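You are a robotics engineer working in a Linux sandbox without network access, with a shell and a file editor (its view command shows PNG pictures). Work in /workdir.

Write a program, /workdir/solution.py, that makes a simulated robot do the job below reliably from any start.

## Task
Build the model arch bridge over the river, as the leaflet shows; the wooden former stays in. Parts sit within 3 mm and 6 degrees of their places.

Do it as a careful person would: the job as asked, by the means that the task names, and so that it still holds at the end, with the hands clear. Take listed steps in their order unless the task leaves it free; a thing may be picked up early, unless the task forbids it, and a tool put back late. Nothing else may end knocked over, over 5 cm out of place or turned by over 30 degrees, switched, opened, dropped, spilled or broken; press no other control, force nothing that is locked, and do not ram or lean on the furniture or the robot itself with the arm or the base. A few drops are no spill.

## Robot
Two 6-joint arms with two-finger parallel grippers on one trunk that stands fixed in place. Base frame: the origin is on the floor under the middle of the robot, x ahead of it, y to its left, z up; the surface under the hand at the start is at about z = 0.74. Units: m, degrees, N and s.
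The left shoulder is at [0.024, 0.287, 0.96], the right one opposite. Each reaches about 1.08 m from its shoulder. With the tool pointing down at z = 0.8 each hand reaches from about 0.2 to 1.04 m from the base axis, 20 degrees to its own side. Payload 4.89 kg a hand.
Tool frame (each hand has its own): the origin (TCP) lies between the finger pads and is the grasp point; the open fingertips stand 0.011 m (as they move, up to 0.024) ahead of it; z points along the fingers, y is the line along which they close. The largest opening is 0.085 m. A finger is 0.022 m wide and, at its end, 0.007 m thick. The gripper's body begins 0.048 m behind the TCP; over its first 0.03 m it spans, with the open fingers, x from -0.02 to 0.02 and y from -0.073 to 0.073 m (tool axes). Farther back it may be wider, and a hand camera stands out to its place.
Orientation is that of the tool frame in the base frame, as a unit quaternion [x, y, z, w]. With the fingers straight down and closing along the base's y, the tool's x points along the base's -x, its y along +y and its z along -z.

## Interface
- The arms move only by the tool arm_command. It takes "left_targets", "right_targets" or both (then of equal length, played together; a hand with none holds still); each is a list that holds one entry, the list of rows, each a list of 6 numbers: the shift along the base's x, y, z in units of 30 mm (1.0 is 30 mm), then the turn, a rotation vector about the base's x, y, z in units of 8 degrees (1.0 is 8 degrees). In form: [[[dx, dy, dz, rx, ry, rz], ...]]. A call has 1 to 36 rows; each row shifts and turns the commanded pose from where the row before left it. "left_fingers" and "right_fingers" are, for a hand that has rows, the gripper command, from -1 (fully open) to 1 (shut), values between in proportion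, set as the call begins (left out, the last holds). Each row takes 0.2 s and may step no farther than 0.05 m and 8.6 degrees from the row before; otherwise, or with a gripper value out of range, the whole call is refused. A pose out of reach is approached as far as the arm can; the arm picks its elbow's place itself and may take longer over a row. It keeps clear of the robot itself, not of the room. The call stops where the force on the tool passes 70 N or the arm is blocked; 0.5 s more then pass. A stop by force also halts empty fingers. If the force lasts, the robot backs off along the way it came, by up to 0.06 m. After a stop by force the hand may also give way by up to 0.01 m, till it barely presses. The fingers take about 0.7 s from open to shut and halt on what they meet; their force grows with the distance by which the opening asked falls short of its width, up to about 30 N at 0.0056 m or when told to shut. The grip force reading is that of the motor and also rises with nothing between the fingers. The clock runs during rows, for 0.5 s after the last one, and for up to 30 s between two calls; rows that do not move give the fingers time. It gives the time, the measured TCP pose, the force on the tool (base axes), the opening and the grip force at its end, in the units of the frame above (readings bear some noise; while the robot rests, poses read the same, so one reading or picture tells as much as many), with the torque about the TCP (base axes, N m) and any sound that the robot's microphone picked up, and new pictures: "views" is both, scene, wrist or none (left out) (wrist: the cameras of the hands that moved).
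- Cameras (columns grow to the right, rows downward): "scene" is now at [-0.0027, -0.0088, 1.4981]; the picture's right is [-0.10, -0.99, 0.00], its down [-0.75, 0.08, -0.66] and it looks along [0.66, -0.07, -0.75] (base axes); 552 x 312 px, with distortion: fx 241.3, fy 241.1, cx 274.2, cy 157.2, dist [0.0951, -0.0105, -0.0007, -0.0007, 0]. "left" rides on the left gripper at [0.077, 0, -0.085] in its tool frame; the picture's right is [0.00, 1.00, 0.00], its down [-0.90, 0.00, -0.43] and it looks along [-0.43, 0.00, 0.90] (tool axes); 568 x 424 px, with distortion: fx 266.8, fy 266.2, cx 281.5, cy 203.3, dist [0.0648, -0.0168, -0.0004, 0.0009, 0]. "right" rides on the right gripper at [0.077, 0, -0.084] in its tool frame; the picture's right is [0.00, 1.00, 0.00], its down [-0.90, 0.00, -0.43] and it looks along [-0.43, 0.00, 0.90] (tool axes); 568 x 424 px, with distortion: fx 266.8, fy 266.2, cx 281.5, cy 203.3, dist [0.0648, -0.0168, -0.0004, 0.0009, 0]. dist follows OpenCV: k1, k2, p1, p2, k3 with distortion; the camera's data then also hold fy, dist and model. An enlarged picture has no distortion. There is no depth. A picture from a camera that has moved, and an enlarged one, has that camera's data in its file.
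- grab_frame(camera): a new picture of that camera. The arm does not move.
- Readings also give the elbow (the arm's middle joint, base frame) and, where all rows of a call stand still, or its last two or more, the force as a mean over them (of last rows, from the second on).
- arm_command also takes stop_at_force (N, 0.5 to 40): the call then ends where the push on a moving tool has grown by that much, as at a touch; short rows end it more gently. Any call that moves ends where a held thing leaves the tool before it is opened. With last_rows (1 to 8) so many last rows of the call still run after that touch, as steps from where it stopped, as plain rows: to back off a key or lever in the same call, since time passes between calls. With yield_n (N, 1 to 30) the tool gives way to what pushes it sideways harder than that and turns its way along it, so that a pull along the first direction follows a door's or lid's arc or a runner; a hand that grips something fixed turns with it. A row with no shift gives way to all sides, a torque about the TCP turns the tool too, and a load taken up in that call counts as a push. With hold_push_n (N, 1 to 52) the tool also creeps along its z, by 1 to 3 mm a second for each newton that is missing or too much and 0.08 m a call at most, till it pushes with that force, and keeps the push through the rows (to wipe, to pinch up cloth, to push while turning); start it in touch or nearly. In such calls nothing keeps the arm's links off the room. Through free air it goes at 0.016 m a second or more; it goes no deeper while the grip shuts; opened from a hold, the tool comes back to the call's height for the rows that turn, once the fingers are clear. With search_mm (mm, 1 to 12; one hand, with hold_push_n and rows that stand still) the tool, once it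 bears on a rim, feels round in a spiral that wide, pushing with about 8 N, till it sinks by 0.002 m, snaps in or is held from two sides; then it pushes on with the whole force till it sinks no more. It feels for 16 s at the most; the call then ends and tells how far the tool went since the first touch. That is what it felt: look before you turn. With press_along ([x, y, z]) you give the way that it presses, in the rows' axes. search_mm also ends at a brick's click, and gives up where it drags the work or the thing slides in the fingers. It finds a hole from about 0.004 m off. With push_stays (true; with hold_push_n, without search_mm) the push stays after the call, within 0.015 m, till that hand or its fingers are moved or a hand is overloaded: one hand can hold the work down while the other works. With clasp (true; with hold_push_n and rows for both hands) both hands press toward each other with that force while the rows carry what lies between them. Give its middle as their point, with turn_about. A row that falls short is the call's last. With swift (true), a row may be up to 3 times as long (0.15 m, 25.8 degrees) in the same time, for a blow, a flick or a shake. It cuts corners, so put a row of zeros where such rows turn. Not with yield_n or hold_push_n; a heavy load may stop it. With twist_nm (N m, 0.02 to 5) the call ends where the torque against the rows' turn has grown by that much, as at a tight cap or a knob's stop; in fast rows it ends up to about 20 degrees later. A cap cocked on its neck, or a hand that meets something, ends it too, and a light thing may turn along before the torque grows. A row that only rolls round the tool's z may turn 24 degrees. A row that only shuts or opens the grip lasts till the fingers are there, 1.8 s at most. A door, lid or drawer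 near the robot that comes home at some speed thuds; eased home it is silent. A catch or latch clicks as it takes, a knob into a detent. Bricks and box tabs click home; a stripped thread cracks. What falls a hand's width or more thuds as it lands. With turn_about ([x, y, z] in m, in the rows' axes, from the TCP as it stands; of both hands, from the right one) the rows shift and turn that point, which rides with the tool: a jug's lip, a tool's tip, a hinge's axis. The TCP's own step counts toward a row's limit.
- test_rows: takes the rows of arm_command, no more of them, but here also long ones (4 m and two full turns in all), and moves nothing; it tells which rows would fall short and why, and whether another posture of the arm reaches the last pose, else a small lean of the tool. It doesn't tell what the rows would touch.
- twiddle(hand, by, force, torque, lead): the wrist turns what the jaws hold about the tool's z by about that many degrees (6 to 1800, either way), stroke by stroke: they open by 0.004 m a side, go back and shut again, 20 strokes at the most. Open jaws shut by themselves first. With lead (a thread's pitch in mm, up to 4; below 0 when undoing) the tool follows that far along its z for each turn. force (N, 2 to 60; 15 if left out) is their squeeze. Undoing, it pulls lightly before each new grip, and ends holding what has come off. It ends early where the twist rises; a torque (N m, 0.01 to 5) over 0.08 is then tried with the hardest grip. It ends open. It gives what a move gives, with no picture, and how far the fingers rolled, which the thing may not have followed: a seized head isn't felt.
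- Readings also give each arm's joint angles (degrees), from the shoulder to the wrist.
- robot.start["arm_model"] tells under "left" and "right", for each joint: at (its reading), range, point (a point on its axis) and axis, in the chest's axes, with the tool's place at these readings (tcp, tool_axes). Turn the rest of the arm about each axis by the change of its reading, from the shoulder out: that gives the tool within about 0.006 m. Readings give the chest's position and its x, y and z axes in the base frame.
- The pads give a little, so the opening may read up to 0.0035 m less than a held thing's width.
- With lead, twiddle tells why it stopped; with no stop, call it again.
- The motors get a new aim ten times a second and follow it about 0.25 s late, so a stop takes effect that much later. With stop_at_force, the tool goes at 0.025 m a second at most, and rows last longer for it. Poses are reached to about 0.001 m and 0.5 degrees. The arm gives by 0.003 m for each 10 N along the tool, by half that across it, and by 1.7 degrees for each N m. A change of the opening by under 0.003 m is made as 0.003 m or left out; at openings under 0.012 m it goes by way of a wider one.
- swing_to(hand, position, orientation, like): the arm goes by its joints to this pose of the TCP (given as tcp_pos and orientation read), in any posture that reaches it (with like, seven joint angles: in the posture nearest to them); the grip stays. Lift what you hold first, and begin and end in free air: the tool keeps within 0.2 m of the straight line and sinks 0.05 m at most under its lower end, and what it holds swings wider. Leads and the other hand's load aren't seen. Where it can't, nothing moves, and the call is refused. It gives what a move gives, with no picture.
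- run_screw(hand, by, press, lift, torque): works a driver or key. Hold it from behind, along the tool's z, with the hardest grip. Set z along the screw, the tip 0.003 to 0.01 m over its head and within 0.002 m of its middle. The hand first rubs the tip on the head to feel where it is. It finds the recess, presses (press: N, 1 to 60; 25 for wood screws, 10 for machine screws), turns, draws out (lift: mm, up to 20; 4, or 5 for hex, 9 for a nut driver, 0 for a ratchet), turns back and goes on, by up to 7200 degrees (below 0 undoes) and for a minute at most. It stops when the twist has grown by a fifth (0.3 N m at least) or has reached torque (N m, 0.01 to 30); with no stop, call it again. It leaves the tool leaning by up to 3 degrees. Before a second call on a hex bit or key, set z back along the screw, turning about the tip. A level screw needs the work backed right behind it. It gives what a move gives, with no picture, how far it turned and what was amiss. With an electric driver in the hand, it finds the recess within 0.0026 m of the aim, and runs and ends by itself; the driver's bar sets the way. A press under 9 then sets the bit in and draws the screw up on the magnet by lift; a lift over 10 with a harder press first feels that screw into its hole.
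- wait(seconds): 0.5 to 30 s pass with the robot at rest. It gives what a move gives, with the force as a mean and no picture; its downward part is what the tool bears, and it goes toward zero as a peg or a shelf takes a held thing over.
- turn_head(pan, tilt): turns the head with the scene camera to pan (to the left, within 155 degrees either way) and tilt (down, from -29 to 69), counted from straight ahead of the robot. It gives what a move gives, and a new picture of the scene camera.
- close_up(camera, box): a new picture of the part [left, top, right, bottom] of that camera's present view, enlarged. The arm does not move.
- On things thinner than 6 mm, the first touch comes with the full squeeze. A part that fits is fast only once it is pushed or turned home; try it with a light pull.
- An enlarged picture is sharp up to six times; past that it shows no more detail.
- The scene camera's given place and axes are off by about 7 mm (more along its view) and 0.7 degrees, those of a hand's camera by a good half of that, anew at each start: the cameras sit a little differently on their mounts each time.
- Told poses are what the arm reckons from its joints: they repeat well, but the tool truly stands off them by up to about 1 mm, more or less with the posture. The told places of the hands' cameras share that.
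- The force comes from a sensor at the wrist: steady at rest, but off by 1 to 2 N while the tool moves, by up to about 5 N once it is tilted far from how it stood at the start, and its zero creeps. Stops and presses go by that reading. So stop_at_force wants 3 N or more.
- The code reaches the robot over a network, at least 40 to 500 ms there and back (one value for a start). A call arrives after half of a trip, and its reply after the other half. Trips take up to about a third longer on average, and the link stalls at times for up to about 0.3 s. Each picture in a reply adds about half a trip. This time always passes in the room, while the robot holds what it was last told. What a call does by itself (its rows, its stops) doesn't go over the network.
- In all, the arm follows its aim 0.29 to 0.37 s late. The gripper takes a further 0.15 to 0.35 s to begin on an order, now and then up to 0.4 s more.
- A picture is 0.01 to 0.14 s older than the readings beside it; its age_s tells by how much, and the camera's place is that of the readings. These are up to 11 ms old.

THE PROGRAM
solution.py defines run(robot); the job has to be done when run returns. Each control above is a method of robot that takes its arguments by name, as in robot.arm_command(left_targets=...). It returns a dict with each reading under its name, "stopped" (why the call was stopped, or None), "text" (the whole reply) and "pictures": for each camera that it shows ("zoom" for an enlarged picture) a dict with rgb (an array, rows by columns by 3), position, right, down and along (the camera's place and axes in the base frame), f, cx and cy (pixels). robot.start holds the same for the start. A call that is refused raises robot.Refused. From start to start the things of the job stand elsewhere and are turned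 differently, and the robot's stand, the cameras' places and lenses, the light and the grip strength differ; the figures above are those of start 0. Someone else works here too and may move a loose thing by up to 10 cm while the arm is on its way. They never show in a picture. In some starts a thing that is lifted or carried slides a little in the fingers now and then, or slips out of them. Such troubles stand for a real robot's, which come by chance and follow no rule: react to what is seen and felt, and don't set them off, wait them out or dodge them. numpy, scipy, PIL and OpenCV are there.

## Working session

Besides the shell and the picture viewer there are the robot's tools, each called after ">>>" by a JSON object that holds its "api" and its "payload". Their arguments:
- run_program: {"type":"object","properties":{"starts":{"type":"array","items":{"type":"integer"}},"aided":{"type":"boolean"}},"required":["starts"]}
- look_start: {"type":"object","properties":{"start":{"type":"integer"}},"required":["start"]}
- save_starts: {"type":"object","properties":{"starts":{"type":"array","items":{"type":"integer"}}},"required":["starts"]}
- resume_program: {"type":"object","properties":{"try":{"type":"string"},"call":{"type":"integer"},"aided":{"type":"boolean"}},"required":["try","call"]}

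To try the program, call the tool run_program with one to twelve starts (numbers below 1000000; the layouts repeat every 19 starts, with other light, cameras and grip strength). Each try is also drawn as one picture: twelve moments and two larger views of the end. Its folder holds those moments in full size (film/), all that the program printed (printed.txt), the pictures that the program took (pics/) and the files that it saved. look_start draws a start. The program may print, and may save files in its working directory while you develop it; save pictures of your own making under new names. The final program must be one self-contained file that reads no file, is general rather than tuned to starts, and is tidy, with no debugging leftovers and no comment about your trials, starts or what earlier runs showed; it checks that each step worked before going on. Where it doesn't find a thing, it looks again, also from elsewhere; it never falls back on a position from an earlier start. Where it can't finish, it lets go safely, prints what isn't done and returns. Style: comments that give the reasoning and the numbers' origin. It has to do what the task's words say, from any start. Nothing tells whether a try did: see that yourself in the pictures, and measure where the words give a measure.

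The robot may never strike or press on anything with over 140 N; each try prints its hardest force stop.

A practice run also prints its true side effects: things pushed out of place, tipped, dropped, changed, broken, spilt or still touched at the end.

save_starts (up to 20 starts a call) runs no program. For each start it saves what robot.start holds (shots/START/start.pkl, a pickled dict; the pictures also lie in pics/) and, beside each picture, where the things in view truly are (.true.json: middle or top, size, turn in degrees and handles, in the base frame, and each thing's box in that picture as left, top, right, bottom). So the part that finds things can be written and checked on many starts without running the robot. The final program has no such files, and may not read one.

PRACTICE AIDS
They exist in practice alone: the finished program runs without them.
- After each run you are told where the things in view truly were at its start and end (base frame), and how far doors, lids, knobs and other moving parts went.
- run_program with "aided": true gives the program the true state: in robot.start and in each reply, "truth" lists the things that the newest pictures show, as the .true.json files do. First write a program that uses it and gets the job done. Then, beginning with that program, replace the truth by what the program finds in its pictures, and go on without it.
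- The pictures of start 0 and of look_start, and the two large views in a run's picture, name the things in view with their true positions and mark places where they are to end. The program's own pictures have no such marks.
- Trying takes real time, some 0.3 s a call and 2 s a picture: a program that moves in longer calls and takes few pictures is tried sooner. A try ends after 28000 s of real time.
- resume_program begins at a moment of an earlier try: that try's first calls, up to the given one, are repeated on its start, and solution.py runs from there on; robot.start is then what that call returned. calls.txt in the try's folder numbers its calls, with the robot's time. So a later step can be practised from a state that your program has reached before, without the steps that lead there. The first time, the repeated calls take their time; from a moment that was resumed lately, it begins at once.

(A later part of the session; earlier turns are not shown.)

```bash
cd /workdir && cat src/p6_job.py | head -520
```

```text
# ------------------------------------------------------------ the workplace

def in_seat(seen, due, slack=0.0):
    """Whether a part lies in its seat, with a margin to the task's 3 mm and 6 degrees.

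    A part on a pocket's rim, or a tree that leans in its hole, has a corner over
    4.5 mm off. The wedges have no pockets and can be off by any amount.
    """
    return (apart(seen, due) < 3.2 + slack and seen.pose[2, 2] > 0
            and (seen.shape not in WEDGES or norm(seen.middle - due.middle) < 2.4))


def box_round(things, margin):
    corners = np.vstack([thing.corners for thing in things])
    return (corners[:, None] + margin * np.vstack([np.eye(3), -np.eye(3)])).reshape(-1, 3)


class Workplace:
    """What stands where, and how the robot gets about and finds that out."""

    def __init__(self, robot):
        self.head = Head(robot, "scene")
        self.hands = {1: Hand(robot, "left", 1), -1: Hand(robot, "right", -1)}
        self.base = None
        self.fixtures, self.loose, self.built = [], [], []
        self.mistaken = []  # things that turned out not to be where they were seen
        self.setbacks = 0  # troubles since the last part was seated

    @property
    def table(self):
        return self.base.pose[2, 3] if self.base else TABLE

    def things(self, but=None):
        return [thing for thing in self.fixtures + self.loose + self.built if thing is not but]

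    def missing(self):
        counts = {shape: number - sum(thing.shape is shape for thing in self.loose + self.built)
                  for shape, number in KIT.items()}
        return {shape: number for shape, number in counts.items() if number > 0}

    def travel(self, hand, target, opening=None, rise=(0, 0)):
        """Take a hand to a pose. The other one is parked first, unless it holds something."""
        other, things = self.hands[-hand.side], self.things()
        if other.held:
            things += [other.load, Thing(gripper(other.opening).shape, other.tool)]
        elif target is not hand.home:
            self.park(other)
        widest = max(hand.opening, opening or 0)
        # An empty hand keeps over the trees, in case one stands elsewhere by now.
        way = way_between(hand.side, hand.aim, target, widest, things, self.table,
                          hand.held, rise, floor=0 if hand.held else self.table + 145)
        came_from, hand.came_from = hand.came_from, None
        if way is None and (hand.held or came_from is None):
            raise Trouble(f"no free way for the {hand.name} hand")
        if way is None:  # from a tight spot, it goes back the way it came
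            hand.move(came_from, tolerance=8)
            return self.travel(hand, target, opening, rise)
        if widest > hand.opening + 5 and room_at(hand.side, hand.aim, widest, cloud_of(things)) < 8:
            hand.move(way[0], tolerance=8)  # clear of things before the fingers spread
        hand.move(*way, tolerance=8, **({} if opening is None else hand.fingers(opening)))
        hand.came_from = way[-2]

    def park(self, *hands):
        for hand in hands or self.hands.values():
            if not hand.parked:
                self.travel(hand, hand.home)

    def view_from(self, hand, target, distance, heading, leans, aside=0.0):
        """Bring a hand's camera over a target, at the first lean that the arm can reach."""
        outward, points = unit((target - (60, 420 * hand.side, 0)) * (1, 1, 0)), cloud_of(self.things())
        for lean, swing in itertools.product(leans, (0, 20, -20, 40, -40)):
            sight = unit(outward * np.tan(np.radians(lean)) + Y * aside - Z)
            tool = hand.viewpoint(target, distance, sight, heading + swing)
            if (room_at(hand.side, tool, 85, points) > 25 and gripper(85).lowest(tool) > self.table + 125
                    and Posture(hand.side, tool).stretch < STRETCH - 8):
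                self.travel(hand, tool, 85)
                return True
        return False

    def find_base(self):
        self.park()
        for pan, tilt in ((0, 46), (25, 46), (-25, 46), (0, 60)):
            self.head.face(pan, tilt)
            frame = turn(Z * pan) @ shift(z=TABLE)
            places = grid(frame, (450, 1000), (-350, 350))
            view = self.head.look(places, 0.45)
            self.head.grey = grey_in(view, grid(frame, (600, 900), (-250, 250)))
            found = search([Finder(view, self.head.grey, places.mean(0))], {BASE: 1}, places, [])
            note("base", view, found)  #dev
            if found:
                self.base, = self.fixtures = found
                return
        raise Trouble("the base is nowhere in view")

    def calibrate(self):
        """Find each hand camera's mount and the base's pose from views all round the base."""
        # Until the leaflet has been found, the hands assume that it stands right behind the mat.
        self.fixtures = [self.base, Thing(LEAFLET, self.base.pose @ shift(y=-170))]
        places, shots = grid(self.base.pose, (-40, 40), (-40, 40)), []
        for hand in self.hands.values():
            for heading, distance, leans in ((-90, 250, (0, 15, 30)), (0, 270, (45, 35)), (90, 250, (0, 15, 30)),
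                                             (180, 270, (0, 15, 30)), (0, 420, (10, 20, 30))):
                if self.view_from(hand, self.base.middle, distance, heading * hand.side, leans):
                    view = hand.look(box_round([self.base], 35))
                    hand.grey = grey_in(view, grid(self.base.pose, (-170, 170), (-120, 100)))
                    guesses = Finder(view, hand.grey, self.base.middle).candidates(BASE, np.eye(4), places, 3)
                    seen = max((fitted([view], guess, [], (6, 6, 6, 1, 1, 3), reaches=(8, 5, 3, 2, 1))
                                for guess in guesses), key=lambda thing: thing.score)
                    note("calibrate", view, [seen], seen.score)  #dev
                    if seen.score > 0.6:
                        shots.append((hand, view, view.camera, seen.middle))
            if sum(shot[0] is hand for shot in shots) < 3:
                raise Trouble(f"the {hand.name} hand doesn't see the base from enough sides")
        start = shift(*(np.mean([shot[3] for shot in shots], axis=0) - self.base.middle) * (1, 1, 0)) @ self.base.pose

        def arrange(values):
            base = Thing(BASE, start @ shift(*values[12:15]) @ turn(Z * values[15]))
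            mounts = {1: nudge(values[:6]), -1: nudge(values[6:12])}
            return [(view, shift(*hand.side * values[16:]) @ told @ mounts[hand.side], base)
                    for hand, view, told, _ in shots]

        # Two mounts, the base, and half of what the arms differ by. The spreads
        # of mounts and arms are the robot's own figures.
        values, support = fit(arrange, [3, 3, 5, 0.5, 0.5, 0.5] * 2 + [5, 5, 1, 1] + [0.5] * 3,
                              reaches=(8, 6, 4, 2.5, 1.5, 1, 0.7))
        note("mounts", values, support, arrange(values)[0][2].middle, difference(np.eye(4), arrange(values)[0][2].pose)[5])  #dev
        if support < 0.6:
            raise Trouble("the hands' views of the base don't agree")
        for hand, mount in ((self.hands[1], values[:6]), (self.hands[-1], values[6:12])):
            hand.mount, hand.offset = nudge(mount), hand.side * values[16:]
            hand.aim = shift(*hand.offset) @ hand.aim
        seen, self.base.pose = self.base.pose, arrange(values)[0][2].pose
        self.head.mount = inv(self.head.told()) @ self.base.pose @ inv(seen) @ self.head.told()

    def align(self, view, spread):
        """Correct a view's camera on the base. Returns the change."""
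        camera = view.camera
        return nudge(fit(lambda values: [(view, camera @ nudge(values), self.base)], spread, self.built)[0])

    def hand_finder(self, side, about, heading=0, aside=0.0, size=250):
        """A list with a finder for a hand's picture of the table round a point, empty if out of reach."""
        hand, about = self.hands[side], np.r_[about[:2], self.table]
        if not self.view_from(hand, about, 180 + size, heading, (0, 10, 20, 30, 40), aside):
            return []
        view = hand.look(grid(pose(about), (-size, size), (-size, size), size), 280 / size)
        self.align(view, [0.7] * 3 + [0.1] * 3)
        return [Finder(view, hand.grey, about)]

    def head_finder(self, points, detail):
        """A list with a finder for the head's picture of the points."""
        self.park()
        view = self.head.look(np.vstack([points, box_round([self.base], 20)]), detail)
        self.head.mount = self.head.mount @ self.align(view, [4, 4, 6, 0.4, 0.4, 0.4])
        return [Finder(view, self.head.grey, self.base.middle)]

    def whole_finder(self):
        return self.head_finder(apply(self.base.pose, block((-520, 380), (-270, 340), (0, 110))), 0.8)

    def survey(self):
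        """Find the fixtures and the parts, which all stand upright at first."""
        frame = self.base.pose
        finders = [finder for side in (-1, 1) for finder in self.hand_finder(side, apply(frame, (170 * side, 20, 0)))]
        finders += self.whole_finder()
        self.fixtures = [self.base]
        self.fixtures += search(finders[-1:], {LEAFLET: 1}, grid(frame, (-200, 200), (-280, -120)), self.fixtures)
        self.fixtures += search(finders[-1:], {RACK: 1, STAND: 1}, grid(frame, (-520, 380), (-150, 150)), self.fixtures)
        self.loose = search(finders, KIT, grid(frame, *WORKPLACE), self.fixtures)
        for finder in finders:  #dev
            note("survey", finder.view, self.things())  #dev
        self.find_missing(CONVINCING)

    def outlooks(self):
        """Finders with their places: the head's, then the hands' from behind, beside and before the base."""
        whole = self.whole_finder()
        yield whole, grid(self.base.pose, *WORKPLACE)
        for (x, y, heading), side in itertools.product(((100, -120, -90), (260, 0, 90), (130, 220, 0)), (1, -1)):
            about = apply(self.base.pose, (x * side, y, 0))
            yield self.hand_finder(side, about, heading * side) + whole, grid(pose(about), (-220, 220), (-220, 220))

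    def close_outlook(self, site, size):
        """Finders for the table round a site, and its places. Views from either side see past the bridge."""
        site = np.r_[site[:2], self.table]
        side, square = 1 if site[1] > 0 else -1, grid(pose(site), (-size, size), (-size, size))
        finders = self.hand_finder(side, site, 0, -0.35 * side, size)
        finders += self.hand_finder(-side, site, 0, 0.35 * side, size)
        finders += self.head_finder(np.vstack([square, square + 110 * Z]), 1.1)
        for finder in finders:  #dev
            note("stock", finder.view, self.things(), "grey", finder.grey, "site", site, len(self.fixtures), len(self.loose))  #dev
        return finders, square

    def sightings(self, finders, places):
        """What the finders take for missing parts, which may lie in any way; less so where that has misled."""
        found = search(finders, self.missing(), places, self.things(), fallen=True)
        note("missing", finders[0].view, found, [rest_of(thing) for thing in found])  #dev
        for thing in found:
            if thing.score < CERTAIN:
                thing.score -= 0.04 * sum(other.shape is thing.shape and norm(other.middle - thing.middle) < 35
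                                          for other in self.mistaken)
        return found

    def find_missing(self, least, *at_hand):
        """Look for missing parts, in the outlooks at hand and then all over."""
        doubtful, sites = [], []
        for outlook in itertools.chain(at_hand, self.outlooks()) if self.missing() else ():
            for thing in self.sightings(*outlook):
                (self.loose if thing.score >= CERTAIN else doubtful).append(thing)
            if not self.missing():
                return
        # Since nothing better has turned up, the best of the weak likenesses get a closer look.
        for thing in sorted(doubtful, key=lambda thing: -thing.score):
            if thing.shape in self.missing() and all(norm(thing.middle - site) > 70 for site in sites):
                sites.append(thing.middle)
        found = [thing for site in sites[:3] for thing in self.sightings(*self.close_outlook(site, 130))]
        for thing in sorted(found, key=lambda thing: -thing.score):
            if thing.score > least and thing.shape in self.missing() and has_room(thing, self.things()):
                self.loose.append(thing)
                note("doubtful", thing.shape.name, thing.score, thing.middle)  #dev

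    def on_model(self, thing):
        return over_base(apply(inv(self.base.pose), thing.cloud), -3).any()

    def recheck(self, finders, thing):
        """Forget a part that the pictures don't show; a built one that has left its seat is loose again."""
        others, views, built = self.things(thing), [finder.view for finder in finders], thing in self.built
        covered = any(overlap(Thing(thing.shape, shift(z=height) @ thing.pose), other)
                      for other in others for height in (10, 20))
        if not built:
            seen = thing if covered else nearby(views, thing, others)
        elif not covered:
            seen = refound(views, thing, others)
        elif thing.shape in WEDGES:
            seen = slid_out(finders, thing, others)
        else:
            return  # it is caught between a pocket or peg and what lies on it
        (score, shown), unmoved = (verdict(finders, refitted(finders, each, others), others) for each in (seen, thing))
        if unmoved[0] > score + 0.1:  # the edges alone have led the fit astray
            seen, (score, shown) = thing, unmoved
        note("recheck", thing.shape.name, built, score, shown, seen.score, apart(seen, thing), norm(seen.middle - thing.middle), covered)  #dev
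        # Where little of a part shows, it scores down to 0.4 and can't be measured.
        gone = shown > (0.15 if built else 0.7) and score < (0.3 if covered or shown < 1.5 else LIKELY)
        # The parts under a built one add up to 1 mm to its offset.
        moved = score > CONVINCING and (covered or shown > 0.7) and not (built and in_seat(seen, thing, slack=1))
        if gone or moved:
            (self.built if built else self.loose).remove(thing)
        if moved:
            self.loose.append(seen)

    def take_stock(self, site):
        """Check the parts round a place where something may have moved, and look for missing ones."""
        finders, square = self.close_outlook(site, 200)
        for things in (self.loose, self.built):
            for thing in things[::-1]:
                self.recheck(finders, thing)
            self.find_missing(CONVINCING, (finders, square))
            if self.missing() and self.setbacks < 3:
                return  # what hasn't turned up may lie on the model and hide the built parts


# ----------------------------------------------------------------- the job

class Builder(Workplace):
    def __init__(self, robot):
        super().__init__(robot)
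        self.preparations = [self.find_base, self.calibrate, self.survey, self.lay_out]
        self.steps = []    # (shape, seats in the room)
        self.sites = []    # places that want a look, since something may have moved there
        self.random = np.random.default_rng(0)

    def lay_out(self):
        self.steps = [(shape, [self.base.pose @ seat for seat in seats]) for shape, seats in STEPS]

    def open_steps(self):
        """The steps that aren't done, each with its empty seats."""
        steps = [(shape, [seat for seat in seats if not any(thing.pose is seat for thing in self.built)])
                 for shape, seats in self.steps]
        return [step for step in steps if step[1]]

    # -- choosing a carry

    def options(self, thing):
        """A thing's grasps and the hands for it. After setbacks, chance brings other choices up."""
        found, scatter = grasps(thing, self.table), 3 * np.clip(self.setbacks - 1, 0, 4)
        for grasp in found:
            grasp.cost += self.random.uniform(0, scatter)
        return found, [(1.5 * hand.parked + self.random.uniform(0, scatter), side)
                       for side, hand in self.hands.items()]

    def first(self, offers, others, accept=lambda move: True):
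        """The first of the offered moves that has a free way. Of much the same moves only one is tried."""
        tried = set()
        for move in itertools.islice(offers, 1000):
            kind = move.thing, move.side, id(move.goal), *move.put[:2, 0].round()
            if len(tried) > 10:
                break
            if kind in tried:
                continue
            tried.add(kind)
            start = self.hands[move.side].aim if move.grasp.tool is None else move.grasp.tool
            if way_between(move.side, start, shift(z=HOVER) @ move.put, move.grasp.width,
                           [thing for thing in others if thing is not move.thing], self.table,
                           Thing(move.thing.shape, move.grasp.grip), (25, 3)) and accept(move):
                return move
        return None

    def to_seat(self, things, seats, others, options=None):
        goals, offers = [(0, seat) for seat in seats], []
        for thing in things:
            found, sides = options or self.options(thing)
            rest = [other for other in others if other is not thing]
            offers.append(moves(thing, found, goals, rest, self.table, sides))
        return self.first(heapq.merge(*offers), others)

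    def free_spots(self, thing, others):
        """(cost, point) for the roomiest spots on the table before the base."""
        places = grid(self.base.pose, (-260, 260), (40, 280), 20)
        places = places[(places[:, 0] > 430) & (norm((places - thing.middle)[:, :2], axis=1) > 40)]
        room = KDTree(cloud_of(others)[:, :2]).query(places[:, :2])[0]
        costs = (thing.shape.radius + 90 - room).clip(0) / 6 + norm(places - thing.middle, axis=1) / 100
        spots = []
        for k in np.argsort(costs):
            if len(spots) < 5 and all(norm(places[k] - spot) > 70 for _, spot in spots):
                spots.append((costs[k], places[k]))
        return spots

    def to_table(self, thing, most_turns, others, options=None, accept=lambda move: True):
        """A carry to a free spot that leaves the thing as near to upright as can be."""
        shape, near = thing.shape, KDTree(cloud_of(others)[:, :2])
        found, sides = options or self.options(thing)
        for turns in sorted(set(turns_needed(shape))):
            if turns > most_turns:
                break
            goals = []
            for rest in itertools.compress(rests(shape), np.equal(turns_needed(shape), turns)):
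                yaws = range(0, 360, 30) if turns or shape.alike else [0]
                for (cost, spot), yaw in itertools.product(self.free_spots(thing, others), yaws):
                    goal = Thing(shape, pose(spot) @ turn(Z * yaw) @ landing(thing, rest))
                    if (near.query(goal.cloud[::10, :2])[0].min() > 20
                            and abs(apply(inv(self.base.pose), goal.corners)[:, 0]).max() < 300):
                        goals.append((cost, goal.pose))
            move = self.first(moves(thing, found, goals, others, self.table, sides), others, accept)
            if move:
                return move
        return None

    def onward(self, thing, seats, others):
        """An action that seats a thing or brings it nearer to upright, or None."""
        turns = turns_needed(thing.shape)[rest_of(thing)]
        move = self.to_seat([thing], seats, others)
        if np.isinf(turns) and not move:
            for _, spot in self.free_spots(thing, others):
                for plan in handovers(thing, others, self.table, spot):
                    return functools.partial(self.hand_over, thing, *plan)
            return None
        move = move or self.to_table(thing, turns - 1, others)
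        return move and functools.partial(self.carry, move)

    def aside(self, thing, accept=lambda move: True):
        """An action that takes a thing to a free spot, or None. Only off the model may it be tipped for that."""
        most_turns = np.inf if self.on_model(thing) else turns_needed(thing.shape)[rest_of(thing)]
        move = self.to_table(thing, most_turns, self.things(thing), accept=accept)
        return move and functools.partial(self.carry, move)

    def eases(self, relay, move, seats):
        """Whether setting a part down in between spares it an awkward carry to its seat."""
        better = self.to_seat([Thing(move.thing.shape, relay.goal)], seats, self.things(move.thing))
        return better and better.cost < move.cost - 10

    def choices(self, shape, seats):
        """What could be done next for a step, the best first; None for what turns out not to work."""
        parts = [thing for thing in self.loose if thing.shape is shape]
        # Whatever lies on the model comes off first, the topmost before the rest.
        for thing in sorted(filter(self.on_model, self.loose), key=lambda thing: -thing.corners[:, 2].max()):
            if thing in parts and any(apart(thing, Thing(shape, seat)) < 15 for seat in seats):
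                yield self.onward(thing, seats, self.things(thing))
            yield self.aside(thing)
        move = self.to_seat(parts, seats, self.things())
        if move and move.cost > 20:
            yield self.aside(move.thing, lambda relay: self.eases(relay, move, seats))
        yield move and functools.partial(self.carry, move)
        for thing in parts:
            yield self.onward(thing, seats, self.things(thing))
        for thing in parts:
            yield self.aside(thing, lambda move: self.onward(Thing(shape, move.goal), seats, self.things(thing)))
        for thing in parts:
            sites = np.array([thing.middle] + [seat[:3, 3] for seat in seats])
            distance = {other: KDTree(sites).query(other.cloud)[0].min() for other in self.loose if other is not thing}
            neighbours = [other for other in sorted(distance, key=distance.get) if distance[other] < 150]
            # The nearest neighbours are thought away one after the other, till that helps.
            for count in range(1, min(len(neighbours), 5) + 1):
                rest = [other for other in self.things(thing) if other not in neighbours[:count]]
                if self.onward(thing, seats, rest) or self.to_table(thing, np.inf, rest):
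                    yield self.aside(neighbours[count - 1])
                    break
        for thing in parts:
            best = min(drags(thing, self.things(thing), self.table), key=lambda way: way[0], default=None)
            yield best and functools.partial(self.drag, thing, *best[1:])

    # -- one carry

    def not_there(self, thing, message):
        """Forget a loose thing. Returns the trouble to raise."""
        self.loose.remove(thing)
        self.mistaken.append(thing)
        return Trouble(message, thing.middle)

    def confirm(self, hand, thing):
        """Measure a loose thing with the hand's camera; it is forgotten if it isn't there."""
        view = hand.look(box_round([thing], 22))
        finder, others = Finder(view, hand.grey, thing.middle), self.things(thing)
        seen = nearby([view], thing, others)
        score = finder.judged(seen, others)[0]
        note("confirm", view, [seen], score, seen.score, difference(thing.pose, seen.pose)[[0, 1, 5]])  #dev
        # In the arm's shadow the colours fade, so a close fit of the edges may make up for them.
        if seen.score < max(0.6, 1.1 - score):
            raise self.not_there(thing, f"the {thing.shape.name} isn't where it was thought to be")
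        upright_tree = not thing.shape.alike and not rest_of(thing)
        thing.pose = shift(*seen.middle - thing.middle) @ thing.pose if upright_tree else seen.pose

    def pick(self, hand, thing, grasp, opening):
        lift, before = lift_over(thing, grasp), Thing(thing.shape, thing.pose)
        self.travel(hand, raised(grasp.tool, lift), opening)
        self.confirm(hand, thing)
        if apart(before, thing) > 5:
            raise Trouble(f"the {thing.shape.name} lies a little elsewhere")
        tool = thing.pose @ inv(before.pose) @ grasp.tool
        hand.move(raised(tool, lift))
        if hand.feel(tool, 4, 12):
            hand.move(raised(tool, lift))
            raise Trouble(f"the fingers met something on the way down to the {thing.shape.name}", thing.middle)
        if not hand.grip(thing.shape, grasp, tool):
            hand.open_to(opening)
            hand.move(raised(tool, lift))
            raise self.not_there(thing, f"the fingers didn't shut on the {thing.shape.name}'s width")
        self.loose.remove(thing)

    def two_views(self, hand, shown, guides):
        """Views of things by a hand and by the head, and how the guides lie off their places in them."""
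        near = hand.look(box_round(shown, 30))
        far = self.head.look(box_round(shown, 45), screens=hand.screens)
        frame, far_camera = pose(shown[-1].middle), far.camera

        def offset(values):
            return frame @ shift(*values[:3]) @ turn(Z * values[3]) @ inv(frame)

        def arrange(values):
            cameras = (near, near.camera), (far, offset(values) @ far_camera @ shift(*values[4:]))
            return [(view, camera, Thing(thing.shape, offset(values) @ thing.pose))
                    for view, camera in cameras for thing in guides]

        rest = [thing for thing in self.things() if thing not in guides] + shown[:1]
        values, _ = fit(arrange, [1.2, 1.2, 0.6, 0.3, 1, 1, 1], rest, reaches=(3, 2, 1.5, 1, 0.7))
        note("guides", values, _)  #dev
        return [near, far], offset(values)

    def measure_grip(self, hand, goal, guides):
        """Measure how the held thing sits. Returns the goal, corrected on its guides in the same pictures."""
        tool, load = hand.tool, hand.load
        views, offset = self.two_views(hand, [load, Thing(load.shape, goal)], guides)
        # The pads let a thing slide along them and turn about their axis, a round one about
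        # any. Its weight does most of that, so the leaps spread downward.
        stiff = 0.4 if load.shape.alike else 1.5
        down = unit(-tool[2, :3] * (1, 0, 1))
        seen = load
        for far in (1, 2):
            leaps = [far * np.r_[sunk * down + across * np.cross(Y, down), turned * Y] for sunk, across, turned
                     in itertools.product((0, 5, 10), (0, -5, 5), (0, -5, 5, -10, 10))]
            if seen.score < 0.8:
                seen = max(seen, best_fit(views, load, self.things(), (2, 0.8, 2, stiff, 3, stiff), tool, leaps),
                           key=lambda thing: thing.score)
        if guides:  # over its seat, the head sees the side of a deck or a parapet well
            seen = right_way_up([Finder(views[1], self.head.grey, seen.middle)], seen, self.things())
        note("over", views[0], [seen] + [Thing(t.shape, offset @ t.pose) for t in guides], difference(hand.held.pose, inv(tool) @ seen.pose), seen.score)  #dev
        note("overhead", views[1], [seen] + [Thing(t.shape, offset @ t.pose) for t in guides])  #dev
        hand.held = Thing(load.shape, inv(tool) @ seen.pose, seen.score)
        return offset @ goal

    def lower(self, hand, put, beyond):
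        """Lower the held thing until it bears. Returns how far it stays above its place."""
        hand.move(shift(z=HOVER - 8) @ put, stop_at_force=12)
        free = hand.force  #dev
        hand.feel(shift(z=-beyond) @ put, 0.7, 10)
        note("seat", difference(put, hand.tool), hand.force - free)  #dev
        return hand.tool[2, 3] - put[2, 3]

    def let_go(self, hand, opening):
        hand.play([shift(z=1.0) @ hand.aim])  # takes most of the push off, so that nothing springs away
        hand.open_to(hand.width + 4)  # the pads still keep a tree from tipping while it settles
        hand.open_to(opening)
        hand.move(raised(hand.aim, HOVER + 25))

    def seat(self, hand, move):
        """Put the held part home in its seat, and check it there."""
        shape, place = hand.held.shape, move.put @ move.grasp.grip
        # A parapet goes where the deck's grooves are, the rest by the base and what stands on it.
        guides = [thing for thing in [self.base] + self.built if thing.shape is DECK or shape is not PARAPET]
        points = cloud_of(self.things(), place[:3, 3])
        # The pockets take a part from 1.4 mm off; their rims stand 3.5 mm or more over the seats.
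        for sidestep in ((0, 0), (0, 0), (1.5, 0), (-1.5, 0), (0, 1.5), (0, -1.5)):
            put = shift(*sidestep) @ self.measure_grip(hand, place, guides) @ inv(hand.held.pose)
            room = min(room_at(hand.side, shift(z=height) @ put, move.release, points) for height in (0, HOVER))
            if hand.held.score < 0.72 or room < 0.5:  # a true fit scores over 0.8
                raise Trouble(f"the {shape.name} can't be seated as it sits in the fingers")
            if self.lower(hand, put, 2.5) < 2:
                break
            hand.move(shift(z=HOVER) @ put)
        else:
            raise Trouble(f"the {shape.name} doesn't go home", place[:3, 3])
        self.let_go(hand, move.release)
        thing = Thing(shape, move.goal)
        views, offset = self.two_views(hand, [thing], guides)
        due = Thing(shape, offset @ thing.pose)
        seen = refound(views, due, self.things())
        note("placed", views[0], [seen], seen.score, apart(seen, due), seen.middle - due.middle, difference(due.pose, seen.pose)[3:])  #dev
        note("placedhead", views[1], [seen])  #dev
        self.built.append(thing)
        if seen.score < 0.65 or not in_seat(seen, due):
            raise Trouble(f"the {shape.name} doesn't look right in its seat", thing.middle)
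        self.setbacks = 0
```

```bash
cd /workdir && sed -n 520,700p src/p6_job.py && cat src/z_dev.py
```

```text
        self.setbacks = 0

    def set_down(self, hand, move):
        """Put the held thing on the table, and check it there."""
        shape, place = hand.held.shape, move.put @ move.grasp.grip
        self.measure_grip(hand, place, [])
        self.lower(hand, place @ inv(hand.held.pose), 3)
        self.let_go(hand, move.release)
        thing = settled(Thing(shape, place), self.table)
        self.loose.append(thing)
        self.confirm(hand, thing)

    def carry(self, move):
        hand, seats = self.hands[move.side], [seat for _, seats in self.steps for seat in seats]
        note("move", move.thing.shape.name, hand.name, move.thing.middle, rest_of(move.thing), move.cost, "to", move.goal[:3, 3], move.grasp.tool is not None and move.grasp.tool[:3, 2], move.put[:3, 2], move.opening, move.release)  #dev
        if not hand.held:
            self.pick(hand, move.thing, move.grasp, move.opening)
            if self.on_model(move.thing):
                self.sites.append(self.base.middle)  # it may have hidden some damage
        self.travel(hand, shift(z=HOVER) @ move.put @ move.grasp.grip @ inv(hand.held.pose), rise=(25, 3))
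        (self.seat if any(move.goal is seat for seat in seats) else self.set_down)(hand, move)

    def unload(self, hand, seats=()):
        """Bring what a hand holds to one of the seats if it can be done, or else to the table."""
        options = [Grasp(None, hand.held.pose, hand.width)], [(0, hand.side)]
        move = (self.to_seat([hand.load], seats, self.things(), options)
                or self.to_table(hand.load, np.inf, self.things(), options))
        if not move:
            raise Trouble(f"no place to put the {hand.held.shape.name} down")
        self.carry(move)

    def hand_over(self, thing, side, give, opening, place, take):
        """Pass a thing from hand to hand, which turns it about an axis that no single grasp can."""
        giver, taker, shape = self.hands[side], self.hands[-side], thing.shape
        note("handover", shape.name, giver.name, thing.middle, place[:3, 3], give.grip[:3, 3], take.grip[:3, 3])  #dev
        self.pick(giver, thing, give, opening)
        self.travel(giver, place @ inv(giver.held.pose), rise=(25, 0))
        self.measure_grip(giver, place, [])
        self.travel(taker, giver.load.pose @ inv(take.grip) @ shift(z=-80), take.width + 20)
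        taker.move(taker.aim @ shift(z=40))
        giver.play([giver.aim])
        view = taker.look(box_round([giver.load], 20))
        view.screens += giver.screens
        seen = fitted([view], giver.load, [], (2, 2, 2, 2, 2, 2))
        note("taking", view, [seen], seen.score, difference(giver.load.pose, seen.pose))  #dev
        tool = seen.pose @ inv(take.grip)
        taker.move(tool @ shift(z=-40))
        if taker.feel(tool, 4, 10) or not taker.grip(shape, take, tool):
            taker.open_to(take.width + 20)
            taker.move(tool @ shift(z=-80))
            raise Trouble(f"the {taker.name} hand couldn't take the {shape.name} over")
        giver.open_to(give.width + 20)
        giver.move(giver.aim @ shift(z=-80))
        self.park(giver)
        needed, seats = self.open_steps()[0]
        self.unload(taker, seats if needed is shape else ())

    def drag(self, thing, side, tool, slide, place):
        """Slide a thing over the table with the rubber of the shut fingertips."""
        hand, before = self.hands[side], Thing(thing.shape, thing.pose)
        note("drag", thing.shape.name, hand.name, tool[:3, 3], tool[:3, 2], slide)  #dev
        self.travel(hand, shift(z=30) @ tool, 0)
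        self.confirm(hand, thing)
        if apart(before, thing) > 5:
            raise Trouble(f"the {thing.shape.name} lies a little elsewhere")
        hand.move(shift(z=8) @ tool)
        free = hand.force
        hand.feel(shift(z=-2) @ tool, 0.7, 8)  # the arm gives 0.3 mm for each N
        note("press", hand.force - free, difference(tool, hand.tool))  #dev
        if (hand.force - free)[2] < 1.5:
            hand.move(shift(z=30) @ tool)
            raise self.not_there(thing, f"the fingertips felt no {thing.shape.name}")
        hand.feel(shift(*slide) @ hand.aim, 4, 20)
        note("dragged", hand.force - free, difference(tool, hand.tool))  #dev
        hand.move(shift(z=30) @ hand.aim)
        thing.pose = place
        self.confirm(hand, thing)

    # -- the whole

    def next_part(self):
        shape, seats = self.open_steps()[0]
        if not any(thing.shape is shape for thing in self.loose):
            self.find_missing(LIKELY)
        if not any(thing.shape is shape for thing in self.loose):
            raise Trouble(f"no {shape.name} is to be seen", self.base.middle)
        for thing, seat in itertools.product(self.loose, seats):
            if thing.shape is shape and in_seat(thing, Thing(shape, seat)):  # it has fallen into place
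                self.loose.remove(thing)
                self.built.append(Thing(shape, seat))
                return
        # If a part has been knocked out, those of the later steps come off again. The trees stand clear.
        number = next(k for k, (_, step) in enumerate(self.steps) if any(seat is seats[0] for seat in step))
        later = [seat for _, step in self.steps[number + 1:-1] for seat in step]
        for thing in self.built[:]:
            if any(thing.pose is seat for seat in later):
                self.built.remove(thing)
                self.loose.append(Thing(thing.shape, thing.pose.copy()))
        action = next(filter(None, self.choices(shape, seats)), None)
        if not action:
            # They may have been seen wrongly, so they are looked for anew.
            self.loose = [thing for thing in self.loose if thing.shape is not shape]
            raise Trouble(f"no {shape.name} can be brought to its seat", self.base.middle)
        action()

    def advance(self):
        """Do the next thing that is due."""
        holders = [hand for hand in self.hands.values() if hand.held]
        if self.preparations:
            self.preparations[0]()
            del self.preparations[0]
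        elif holders:
            self.unload(holders[0])
        elif self.sites:
            self.take_stock(self.sites[0])
            del self.sites[0]
        else:
            self.next_part()
            if not self.open_steps():
                self.sites.append(self.base.middle)

    def attempt(self, action, *arguments):
        try:
            action(*arguments)
        except Trouble as trouble:
            print(f"Setback: {trouble}.")
            note("TROUBLE", trouble)  #dev
            self.setbacks += 1
            if trouble.site is not None and not self.preparations:
                self.sites.append(trouble.site)
        except (ValueError, cv2.error) as error:  # a picture with nothing to fit mustn't end the job
            print(f"Setback: a picture couldn't be read ({error}).")
            import traceback; note("CRASH", traceback.format_exc())  #dev
            self.setbacks += 1

    def put_down_here(self, hand):
        """The last resort: lower the held thing onto whatever is under it."""
        hand.feel(shift(z=self.table - 2 - hand.load.corners[:, 2].min()) @ hand.aim, 3, 5)
        self.let_go(hand, hand.width + 9)

    def build(self):
        # The 15 parts take about 20 rounds; the rest is for setbacks.
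        for _ in range(100):
            if self.setbacks > 10 or not (self.preparations or self.sites or self.open_steps()):
                break
            self.attempt(self.advance)
        for hand in self.hands.values():
            for ending in (self.unload, self.put_down_here):
                if hand.held:
                    self.attempt(ending, hand)
            self.attempt(self.park, hand)
        if self.preparations:
            print("Not done: the whole bridge.")
        for shape, seats in self.open_steps():
            print(f"Not done: {len(seats)} x {shape.name}.")
        note("end", len(self.built), __import__("resource").getrusage(0).ru_maxrss // 1024)  #dev


def run(robot):
    Builder(robot).build()


import time as _time, pickle as _pickle, os as _os
_N={'k':0,'t':_time.time(),'truth':{},'hit':{}}
np.set_printoptions(precision=2,suppress=True,linewidth=200)
INJECT=INJECT_CONFIG
_run=run
def run(robot):
    _N['robot']=robot;_N['rng']=np.random.default_rng((0 if INJECT.get('resume') else int(robot.start['pictures']['scene']['rgb'].sum()))+INJECT.get('seed',0))
    class Spy:
        def __getattr__(s,n):
            a=getattr(robot,n)
            if not callable(a) or isinstance(a,type): return a
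            def f(**k):
                r=a(**k);_N['calls']=_N.get('calls',0)+1;_N['clock']=r.get('clock',_N.get('clock'))
                if r.get('truth'): _N['truth']=r['truth'];_pickle.dump((_N['calls'],_N['k'],r['truth']),open('truth.pkl','ab'))
                return r
            return f
    try: _run(Spy())
    except Exception:
        import traceback;note('CRASH',traceback.format_exc());print('CRASH',traceback.format_exc()[-300:])
_travel=Workplace.travel
def _t(self,hand,target,opening=None,rise=(0,0)):
    if hand.held and rise==(25,3) and INJECT:
        n=hand.held.shape.name
        if not _N['hit'].get(n) and len(_N['hit'])<INJECT.get('most',99) and _N['rng'].random()<INJECT.get(n,INJECT.get('all',0)): _N['hit'][n]=1;_N['armed']=True
    return _travel(self,hand,target,opening,rise)
Workplace.travel=_t
_play=Hand.play
def _p(self,poses,**o):
    if self.held and _N.get('armed') and len(poses)>8:
        _N['armed']=False;a,b=INJECT.get('at',(0,1));k=int(np.clip(_N['rng'].uniform(a,b)*len(poses),3,len(poses)-4))
        _play(self,poses[:k],**o);h,w=self.held,self.width;note('INJECT',h.shape.name,self.load.middle,k,len(poses));self.held=None
        _play(self,poses[k:k+3],**self.fingers(min(w+25,85)));self.held=h
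        _play(self,[poses[k+2]]*4,**self.fingers(0))
    return _play(self,poses,**o)
Hand.play=_p
_print=print
def print(*a,**k):
    if k or not str(a[0]).startswith('Setback'): _print(*a,**k)
def note(tag,*a):
    out=[]
    if a and isinstance(a[0],View):
        v,things=a[:2];a=a[2:];_N['k']+=1;out.append(f"#{_N['k']}")
        _pickle.dump(dict(rgb=v.rgb.clip(0,255).astype(np.uint8),camera=v.camera,f=v.f,centre=v.centre,screens=v.screens,things=[(t.shape.name,t.pose) for t in things],extra=a),open(f"n{_N['k']:03d}_{tag}.pkl",'wb'))
        if tag in('base','missing','askew') or tag=='survey' and v.rgb.shape[1]>600: out+=[f'{t.shape.name[:9]} {t.score:.2f} {t.middle.round()};' for t in things]
    for x in a: out.append(f'{x:.2f}' if isinstance(x,(float,np.floating)) else str(x))
    print(f"[{_N.get('calls',0)} {_N.get('clock') or 0:.0f}s {_time.time()-_N['t']:.0f}r]",tag,*out,flush=True,file=open('log.txt','a'))
if INJECT.get('resume'):
    import re as _re,glob as _glob
    _init=Builder.__init__
    def _i(self,robot):
        R,n=INJECT['resume'];d='/workdir/runs/'+R;st=dict(_N['robot'].wait(seconds=.5));st['pictures']={c:_N['robot'].grab_frame(camera=c)['pictures'][c] for c in('scene','left','right')}
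        robot.start=st;_init(self,robot);SH={s.name:s for s in list(KIT)+[BASE,STAND,RACK,LEAFLET]}
        P=[_pickle.load(open(f'{d}/n{k:03d}_stock.pkl','rb')) for k in range(n,n+3)];T=[Thing(SH[a],b) for a,b in P[0]['things']];site,nf,nl=P[0]['extra'][3:6]
        v=np.array([float(x) for x in _re.search(r'mounts \[(.*?)\]',open(d+'/log.txt').read()).group(1).split()])
        for h,m in((self.hands[1],v[:6]),(self.hands[-1],v[6:12])): h.mount,h.offset=nudge(m),h.side*v[16:];h.aim=h.tool
        s=1 if site[1]>0 else -1
        for c,p in zip((self.hands[s],self.hands[-s],self.head),P): c.grey=p['extra'][1]
        self.head.mount=inv(self.head.told())@P[2]['camera']
        self.base=T[0];self.fixtures=T[:nf];self.loose=T[nf:nf+nl];self.lay_out();self.preparations=[];self.sites=[site]
        for t in T[nf+nl:]: self.built.append(Thing(t.shape,min((s for sh,se in self.steps if sh is t.shape for s in se),key=lambda s:norm(s-t.pose))))
    Builder.__init__=_i
```

```bash
cd /workdir && cat src/p2_vision.py src/p5_robot.py
```

```text
# ---------------------------------------------------------------- pictures

class View:
    """An undistorted picture with its camera's pose (right, down, along)."""

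    def __init__(self, rgb, camera, f, centre, screens=()):
        self.rgb, self.camera, self.f = rgb.astype(np.float32), camera, f
        self.centre = np.asarray(centre, float)
        self.screens = list(screens)  # (solids, pose) of the gripper in front of the lens

    @property
    def eye(self):
        return self.camera[:3, 3]

    def pixels(self, local):
        """The pixels of points that are given in the camera's axes."""
        return local[..., :2] * (self.f / local[..., 2:].clip(1)) + self.centre

    def project(self, points):
        return self.pixels(apply(inv(self.camera), points))

    def contains(self, pixels, border=3):
        return ((pixels > border) & (pixels < np.subtract(self.rgb.shape[1::-1], border + 1))).all(-1)

    def scale(self, point):
        """Pixels per mm at a point."""
        return self.f / max(apply(inv(self.camera), point)[2], 1)

    def sees(self, points, things):
        """Which points lie in the picture with none of the things in front of them."""
        seen = self.contains(self.project(points)) & ~screened(points, self.eye, things)
        for solids, place in self.screens:
            back = inv(place)
            seen[seen] = ~hidden(solids, apply(back, points[seen]), apply(back, self.eye))
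        return seen


def sample(image, pixels):
    pixels = np.asarray(pixels, np.float32)
    return cv2.remap(image, pixels[..., 0], pixels[..., 1], cv2.INTER_LINEAR,
                     borderMode=cv2.BORDER_REPLICATE)


def stitched(views):
    """One view from enlargements that were taken from the same place."""
    if len(views) == 1:
        return views[0]
    f = min(view.f for view in views)
    corners = np.vstack([(np.array([(0, 0), view.rgb.shape[1::-1]]) - view.centre) * f / view.f
                         for view in views])
    centre, size = -corners.min(0), tuple(np.ptp(corners, axis=0).astype(int))
    rgb = np.zeros(size[::-1] + (3,), np.float32)
    for view in views:
        warp = np.c_[np.eye(2) * f / view.f, centre - view.centre * f / view.f]
        cv2.warpAffine(view.rgb, warp, size, rgb, cv2.INTER_LINEAR, cv2.BORDER_TRANSPARENT)
    return View(rgb, views[0].camera, f, centre, views[0].screens)


# ------------------------------------------------------ fitting to the edges

@dataclass
class Edges:
    """Edge samples of a thing and the pixels at which a picture shows them."""
    points: np.ndarray   # in the thing's frame
    pixels: np.ndarray
    across: np.ndarray   # the edge's normal in the picture
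    found: np.ndarray
    trust: np.ndarray
    scale: float         # pixels per mm


def find_edges(view, thing, others, reach):
    """Look for a step of colour up to `reach` mm across each visible edge sample."""
    shape, scale = thing.shape, view.scale(thing.middle)
    chosen = np.flatnonzero(shape.showing(apply(inv(thing.pose), view.eye) - shape.edges))
    chosen = chosen[view.sees(apply(thing.pose, shape.edges[chosen]), [thing, *others])]
    if not len(chosen):
        return None
    points = shape.edges[chosen]
    pixels = view.project(apply(thing.pose, points))
    along = unit(view.project(apply(thing.pose, points + shape.ways[chosen])) - pixels)
    across = along[:, ::-1] * (-1, 1)
    reach = max(reach * scale, 1.5)
    # More blur at a longer reach wipes out mortar lines and keeps true steps.
    blur = max(0.9, reach / 4)
    steps = np.arange(-np.ceil(reach + 3 * blur), np.ceil(reach + 3 * blur) + 0.1, 0.5)
    line = pixels[:, None] + across[:, None] * steps[:, None]
    profile = np.mean([sample(view.rgb, line + along[:, None] * side * max(1, scale / 2))
                       for side in range(-2, 3)], axis=0)
    profile /= profile.mean((1, 2), keepdims=True) + 25  # as much weight in shadow as in light
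    slope = norm(gaussian_filter1d(profile, 2 * blur, axis=1, order=1), axis=2) * 5 * blur
    peaks = (slope >= np.roll(slope, 1, 1)) & (slope >= np.roll(slope, -1, 1)) & (abs(steps) <= reach)
    best = (slope * peaks * np.exp(-(steps / reach) ** 2)).argmax(1).clip(1, len(steps) - 2)
    before, peak, after = (slope[np.arange(len(best)), best + k] for k in (-1, 0, 1))
    offset = steps[best] + 0.25 * ((after - before) / (2 * peak - before - after + 1e-9)).clip(-2, 2)
    # Grain alone gives steps of about 4 %. Shadows blur the edges on the table.
    found = peaks.any(1) & (peak > 0.05)
    trust = found * (peak / 0.15).clip(0, 1)
    trust *= np.where(apply(thing.pose, points)[:, 2] < TABLE + 2.5, 0.3, 1)
    return Edges(points, pixels + across * offset[:, None], across, found, trust, scale)


def fit(arrange, spread, others=(), reaches=(4, 2.5, 1.5, 1, 0.7)):
    """Fit parameters, expected at zero within `spread`, to the edges in pictures.

    arrange(parameters) gives (view, camera pose, thing) for each thing in each
    picture. Returns the parameters and the share of the edges that agree.
    """
    spread = np.asarray(spread, float)
    values, support = np.zeros(len(spread)), 0.0

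    def misses(trial):
        return np.concatenate([
            ((view.pixels(apply(inv(camera) @ thing.pose, edges.points)) - edges.pixels)
             * edges.across).sum(1) for (view, camera, thing), edges in zip(arrange(trial), found) if edges])

    for reach in reaches:
        arranged, found = arrange(values), []
        for view, camera, thing in arranged:
            view.camera = camera
            company = [other for shown, _, other in arranged if shown is view and other is not thing]
            found.append(find_edges(view, thing, [*others, *company], reach))
        if not any(found):
            return values, 0.0
        trust, good, scale = (np.concatenate(column) for column in zip(*[
            (edges.trust, edges.found, np.full(len(edges.found), edges.scale)) for edges in found if edges]))
        # Errors of model and lens are shared between neighbouring samples, so a
        # sample counts as good to no better than 0.7 mm or a pixel.
        noise, tolerance = np.maximum(0.7 * scale, 1), np.maximum(reach / 3 * scale, 0.5)
        start, origin = misses(values), values
        slopes = np.array([(misses(values + step) - start) * 100
                           for step in np.diag(spread / 100)]).T
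        for _ in range(5):
            miss = start + slopes @ ((values - origin) / spread)
            weighted = slopes.T * trust / noise ** 2 / (1 + (miss / tolerance) ** 2)
            values = values - spread * np.linalg.solve(
                weighted @ slopes + np.eye(len(spread)), weighted @ miss + values / spread)
        support = np.mean(good & (np.abs(misses(values)) < np.maximum(0.6 * scale, 1)))
    for view, camera, _ in arrange(values):
        view.camera = camera
    return values, support


def fitted(views, thing, others, spread, frame=None, **options):
    """The thing moved onto its edges, by about `spread` along and about the frame's axes.

    The default frame has the robot's axes and lies in the thing's middle.
    """
    frame = pose(thing.middle) if frame is None else frame
    local = inv(frame) @ thing.pose
    values, support = fit(
        lambda change: [(view, view.camera, Thing(thing.shape, frame @ nudge(change) @ local)) for view in views],
        spread, [other for other in others if other is not thing], **options)
    return Thing(thing.shape, frame @ nudge(values) @ local, support)


def best_fit(views, thing, others, spread, frame, leaps):
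    """The best of the fits that begin at leaps from a thing's pose, since one fit reaches only 4 mm.

    A leap is three shifts and three turns in the frame, all in mm at the thing's far end.
    """
    local, best = inv(frame) @ thing.pose, Thing(thing.shape, thing.pose, -1)
    arms = [norm(np.cross(apply(local, thing.shape.corners), axis), axis=1).max() for axis in (X, Y, Z)]
    for leap in sorted(leaps, key=norm):
        guess = frame @ nudge(np.r_[leap[:3], np.degrees(np.divide(leap[3:], arms))]) @ local
        seen = fitted(views, Thing(thing.shape, guess), others, spread, frame)
        seen.score -= 0.004 * apart(seen, thing)
        best = max(best, seen, key=lambda each: each.score)
        if best.score > 0.87:  # bricks and grain lend a wrong fit up to 0.82
            break
    return best


def refound(views, thing, others):
    """A thing that should be in its seat, where the pictures show it."""
    leaps = [size * axis for axis in np.eye(6) for size in (5, -5, 10, -10)]
    leaps = [np.zeros(6)] + [leap for leap in leaps if leap[2] >= 0]  # it can't sink into its seat
    if not thing.shape.alike:  # a tree can lean any way in its hole
        leaps += [np.r_[0, 0, 0, x, y, 0] for x in (-7, 7) for y in (-7, 7)]
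    return best_fit(views, thing, others, (1.5, 1.5, 1, 3, 3, 3), thing.pose, leaps)


ON_TABLE = (5, 5, 0.01, 0.01, 0.01, 8)  # a spread that lets a thing slide and turn only


def nearby(views, thing, others):
    """A loose thing where the pictures show it, within about 8 mm."""
    leaps = [np.zeros(6)] + [size * np.eye(6)[axis] for axis in (0, 1, 5) for size in (5, -5)]
    return best_fit(views, thing, others, ON_TABLE, pose(thing.middle), leaps)


# --------------------------------------------------------------- the robot

class Trouble(Exception):
    """A step didn't work. The message says what was seen or felt, `site` where things may have moved."""

    def __init__(self, message, site=None):
        super().__init__(message)
        self.site = site


def camera_pose(picture):
    axes = Rotation.from_matrix(np.c_[picture["right"], picture["down"], picture["along"]])
    return pose(1000 * np.asarray(picture["position"]), axes.as_matrix())


class Camera:
    """Takes enlarged pictures, which are sharper than plain ones and free of distortion."""

    def __init__(self, robot, name):
        self.robot, self.name, self.plain = robot, name, robot.start["pictures"][name]
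        self.mount = np.eye(4)  # from the told pose to the true one
        self.grey = None

    def told(self, picture=None):
        return camera_pose(self.plain)

    def look(self, points, detail=0.0, screens=()):
        """A view of the points, from as many pictures as `detail` pixels per mm take."""
        local = apply(inv(self.told() @ self.mount), points)
        flat = (local[:, :2] / local[:, 2:].clip(20)).clip(-1.3, 1.3)
        squared = (flat ** 2).sum(1, keepdims=True)
        k1, k2 = self.plain["dist"][:2]
        pixels = flat * (1 + k1 * squared + k2 * squared ** 2) * self.plain["f"] + (self.plain["cx"], self.plain["cy"])
        size = np.array(self.plain["rgb"].shape[1::-1])
        low, high = np.clip([pixels.min(0), pixels.max(0)], 0, size - 1)
        counts = np.ceil((high - low) / size * detail * local[:, 2].mean() / self.plain["f"]).clip(1)
        half = np.maximum((high - low) / counts / 2 + 3, size / 12)  # six times is the most that helps
        views = []
        for tile in np.ndindex(*counts.astype(int)):
            middle = low + (np.add(tile, 0.5)) * (high - low) / counts
            box = np.clip([middle - half, middle + half], 0, size - 1).round().astype(int)
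            picture = self.robot.close_up(camera=self.name, box=box.ravel().tolist())["pictures"]["zoom"]
            views.append(View(picture["rgb"], self.told(picture) @ self.mount, picture["f"],
                              (picture["cx"], picture["cy"]), screens))
        return stitched(views)


class Head(Camera):
    def face(self, pan, tilt):
        self.plain = self.robot.turn_head(pan=pan, tilt=tilt)["pictures"]["scene"]


class Hand(Camera):
    """One arm with its gripper and its camera."""

    def __init__(self, robot, name, side):
        super().__init__(robot, name)
        self.side, self.reply = side, robot.start
        self.offset = np.zeros(3)  # of the true tool from the told one
        self.aim = self.tool  # rows add up on the commanded pose, so it is tracked here
        self.held = None       # a thing, with its pose in the tool's frame
        self.width = 0.0       # the opening at which the fingers shut on it
        self.empty = 0.0       # the opening under which it is gone
        self.came_from = None  # the last corner of the hand's last way
        self.home = pose((400, 580 * side, 1080), np.diag([-1.0, 1, -1]))  # out of the head's view

    @property
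    def tool(self):
        return pose(1000 * np.array(self.reply[self.name + "_tcp_pos"]) + self.offset,
                    Rotation.from_quat(self.reply[self.name + "_orientation"]).as_matrix())

    @property
    def opening(self):
        return 1000 * self.reply[self.name + "_opening"]

    @property
    def force(self):
        return np.array(self.reply[self.name + "_wrist_force"])

    @property
    def parked(self):
        return norm(self.tool[:3, 3] - self.home[:3, 3]) < 20

    @property
    def load(self):
        """The held thing, with its pose in the room."""
        return Thing(self.held.shape, self.tool @ self.held.pose)

    @property
    def screens(self):
        """Hand and arm, as they hide things from other cameras."""
        return [(gripper(self.opening).solids, self.tool), (Posture(self.side, self.tool).solids, np.eye(4))]

    def told(self, picture=None):
        # A picture's axes are told more finely than the tool's, but its place fits the TCP worse.
        lens = self.tool @ LENS
        return pose(lens[:3, 3], camera_pose(picture)[:3, :3]) if picture else lens

    def look(self, points, detail=0.0):
        fingers_and_palm = gripper(self.opening).solids[:5]
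        return super().look(points, detail, [(fingers_and_palm, self.tool)])

    def play(self, poses, **options):
        """Pass through the poses, one each 0.2 s. Returns why the arm stopped early, or None."""
        rows = []
        for start, end in zip([self.aim] + poses, poses):
            row = difference(start, end) / (30, 30, 30, 8, 8, 8)
            parts = int(max(norm(row[:3]), norm(row[3:])) / 1.05) + 1  # a row may turn 8.6 degrees
            rows += [(row / parts).tolist()] * parts
        for first in range(0, len(rows), 36):
            try:
                self.reply = self.robot.arm_command(**{self.name + "_targets": [rows[first:first + 36]]}, **options)
            except self.robot.Refused as refusal:
                raise Trouble(f"the {self.name} arm refused: {refusal}") from refusal
            self.aim, stopped = self.tool, self.reply["stopped"]
            if stopped:  #dev
                note("stopped", self.name, stopped[:70], self.force, self.tool[:3, 3], self.opening)  #dev
            if self.held and self.opening < self.empty:
                lost, self.held = self.load, None
                raise Trouble(f"the {lost.shape.name} is no longer in the fingers", lost.middle)
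            if stopped:
                return stopped
        self.aim = poses[-1]
        return None

    def move(self, *corners, tolerance=3, **options):
        """Go through free air along straight lines, easing round the corners."""
        poses = []
        for start, end in zip((self.aim, *corners), corners):
            line = between(self.side, start, end, 15, 3.5)
            poses += line[:1] + line[2:-1:2] + line[-1:] * 2
        end = corners[-1]
        stopped = self.play(poses, **options)
        if not stopped and norm(difference(end, self.tool)) > 2:
            stopped = self.play([end] * 5)  # a stretched arm is slow to arrive
        if not stopped and norm(difference(end, self.tool)) > 2:
            self.aim = self.tool
            stopped = self.play([end] * 5)
        miss = difference(end, self.tool)
        if stopped or norm(miss) > tolerance:
            self.aim = self.tool
            raise Trouble(stopped or f"the {self.name} arm fell short by {miss.round(1)}", self.tool[:3, 3])
        # Half of what is left counts as a lasting offset of the commanded pose.
        self.aim = shift(*miss[:3] / 2) @ pose(end[:3, 3], turn(miss[3:] / 2)[:3, :3] @ end[:3, :3])

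    def feel(self, target, step, force):
        """Go straight to a pose in short rows, up to a push of `force` N."""
        return self.play(between(self.side, self.aim, target, step, 1), stop_at_force=force)

    def fingers(self, opening):
        """The option that asks for an opening; the command runs from 85.2 mm down to 0."""
        return {self.name + "_fingers": float(np.clip(1 - opening / 42.6, -1, 1))}

    def open_to(self, opening):
        self.held = None
        if self.play([self.aim] * 4, **self.fingers(opening)):
            self.play([self.aim] * 4)  # a touch that comes and goes ends a call before the fingers are there

    def grip(self, shape, grasp, tool):
        """Shut on a thing for which the hand should be at `tool`. False if the width is wrong."""
        # A hard squeeze would shoot a crown far away if it slips; 2 mm still give over 20 N.
        asked = grasp.width - 2 if bulges(shape, grasp.width) else 0
        self.open_to(asked)
        self.empty = max(asked + 0.7, grasp.width - 4)
        note("shut", self.opening, grasp.width, self.force, difference(tool, self.tool))  #dev
        if self.empty < self.opening < grasp.width + 4:
            # The pads centre the thing between them; along them it keeps the arm's miss.
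            miss = (inv(self.tool) @ tool)[:3, 3] * (1, 0, 1)
            self.held, self.width = Thing(shape, shift(*miss) @ grasp.grip), self.opening
        return self.held is not None

    def viewpoint(self, target, distance, sight, heading):
        """The tool pose whose camera sees a target along `sight`, with the fingers toward `heading`."""
        ahead = turn(Z * heading)[:3, 0]
        right = unit(np.cross(sight, ahead)) * -1
        # 6 degrees above the picture's middle, the target stays clear of the fingers.
        camera = pose(target - distance * sight, np.c_[right, np.cross(sight, right), sight]) @ turn(X * -6)
        return camera @ inv(LENS)
```

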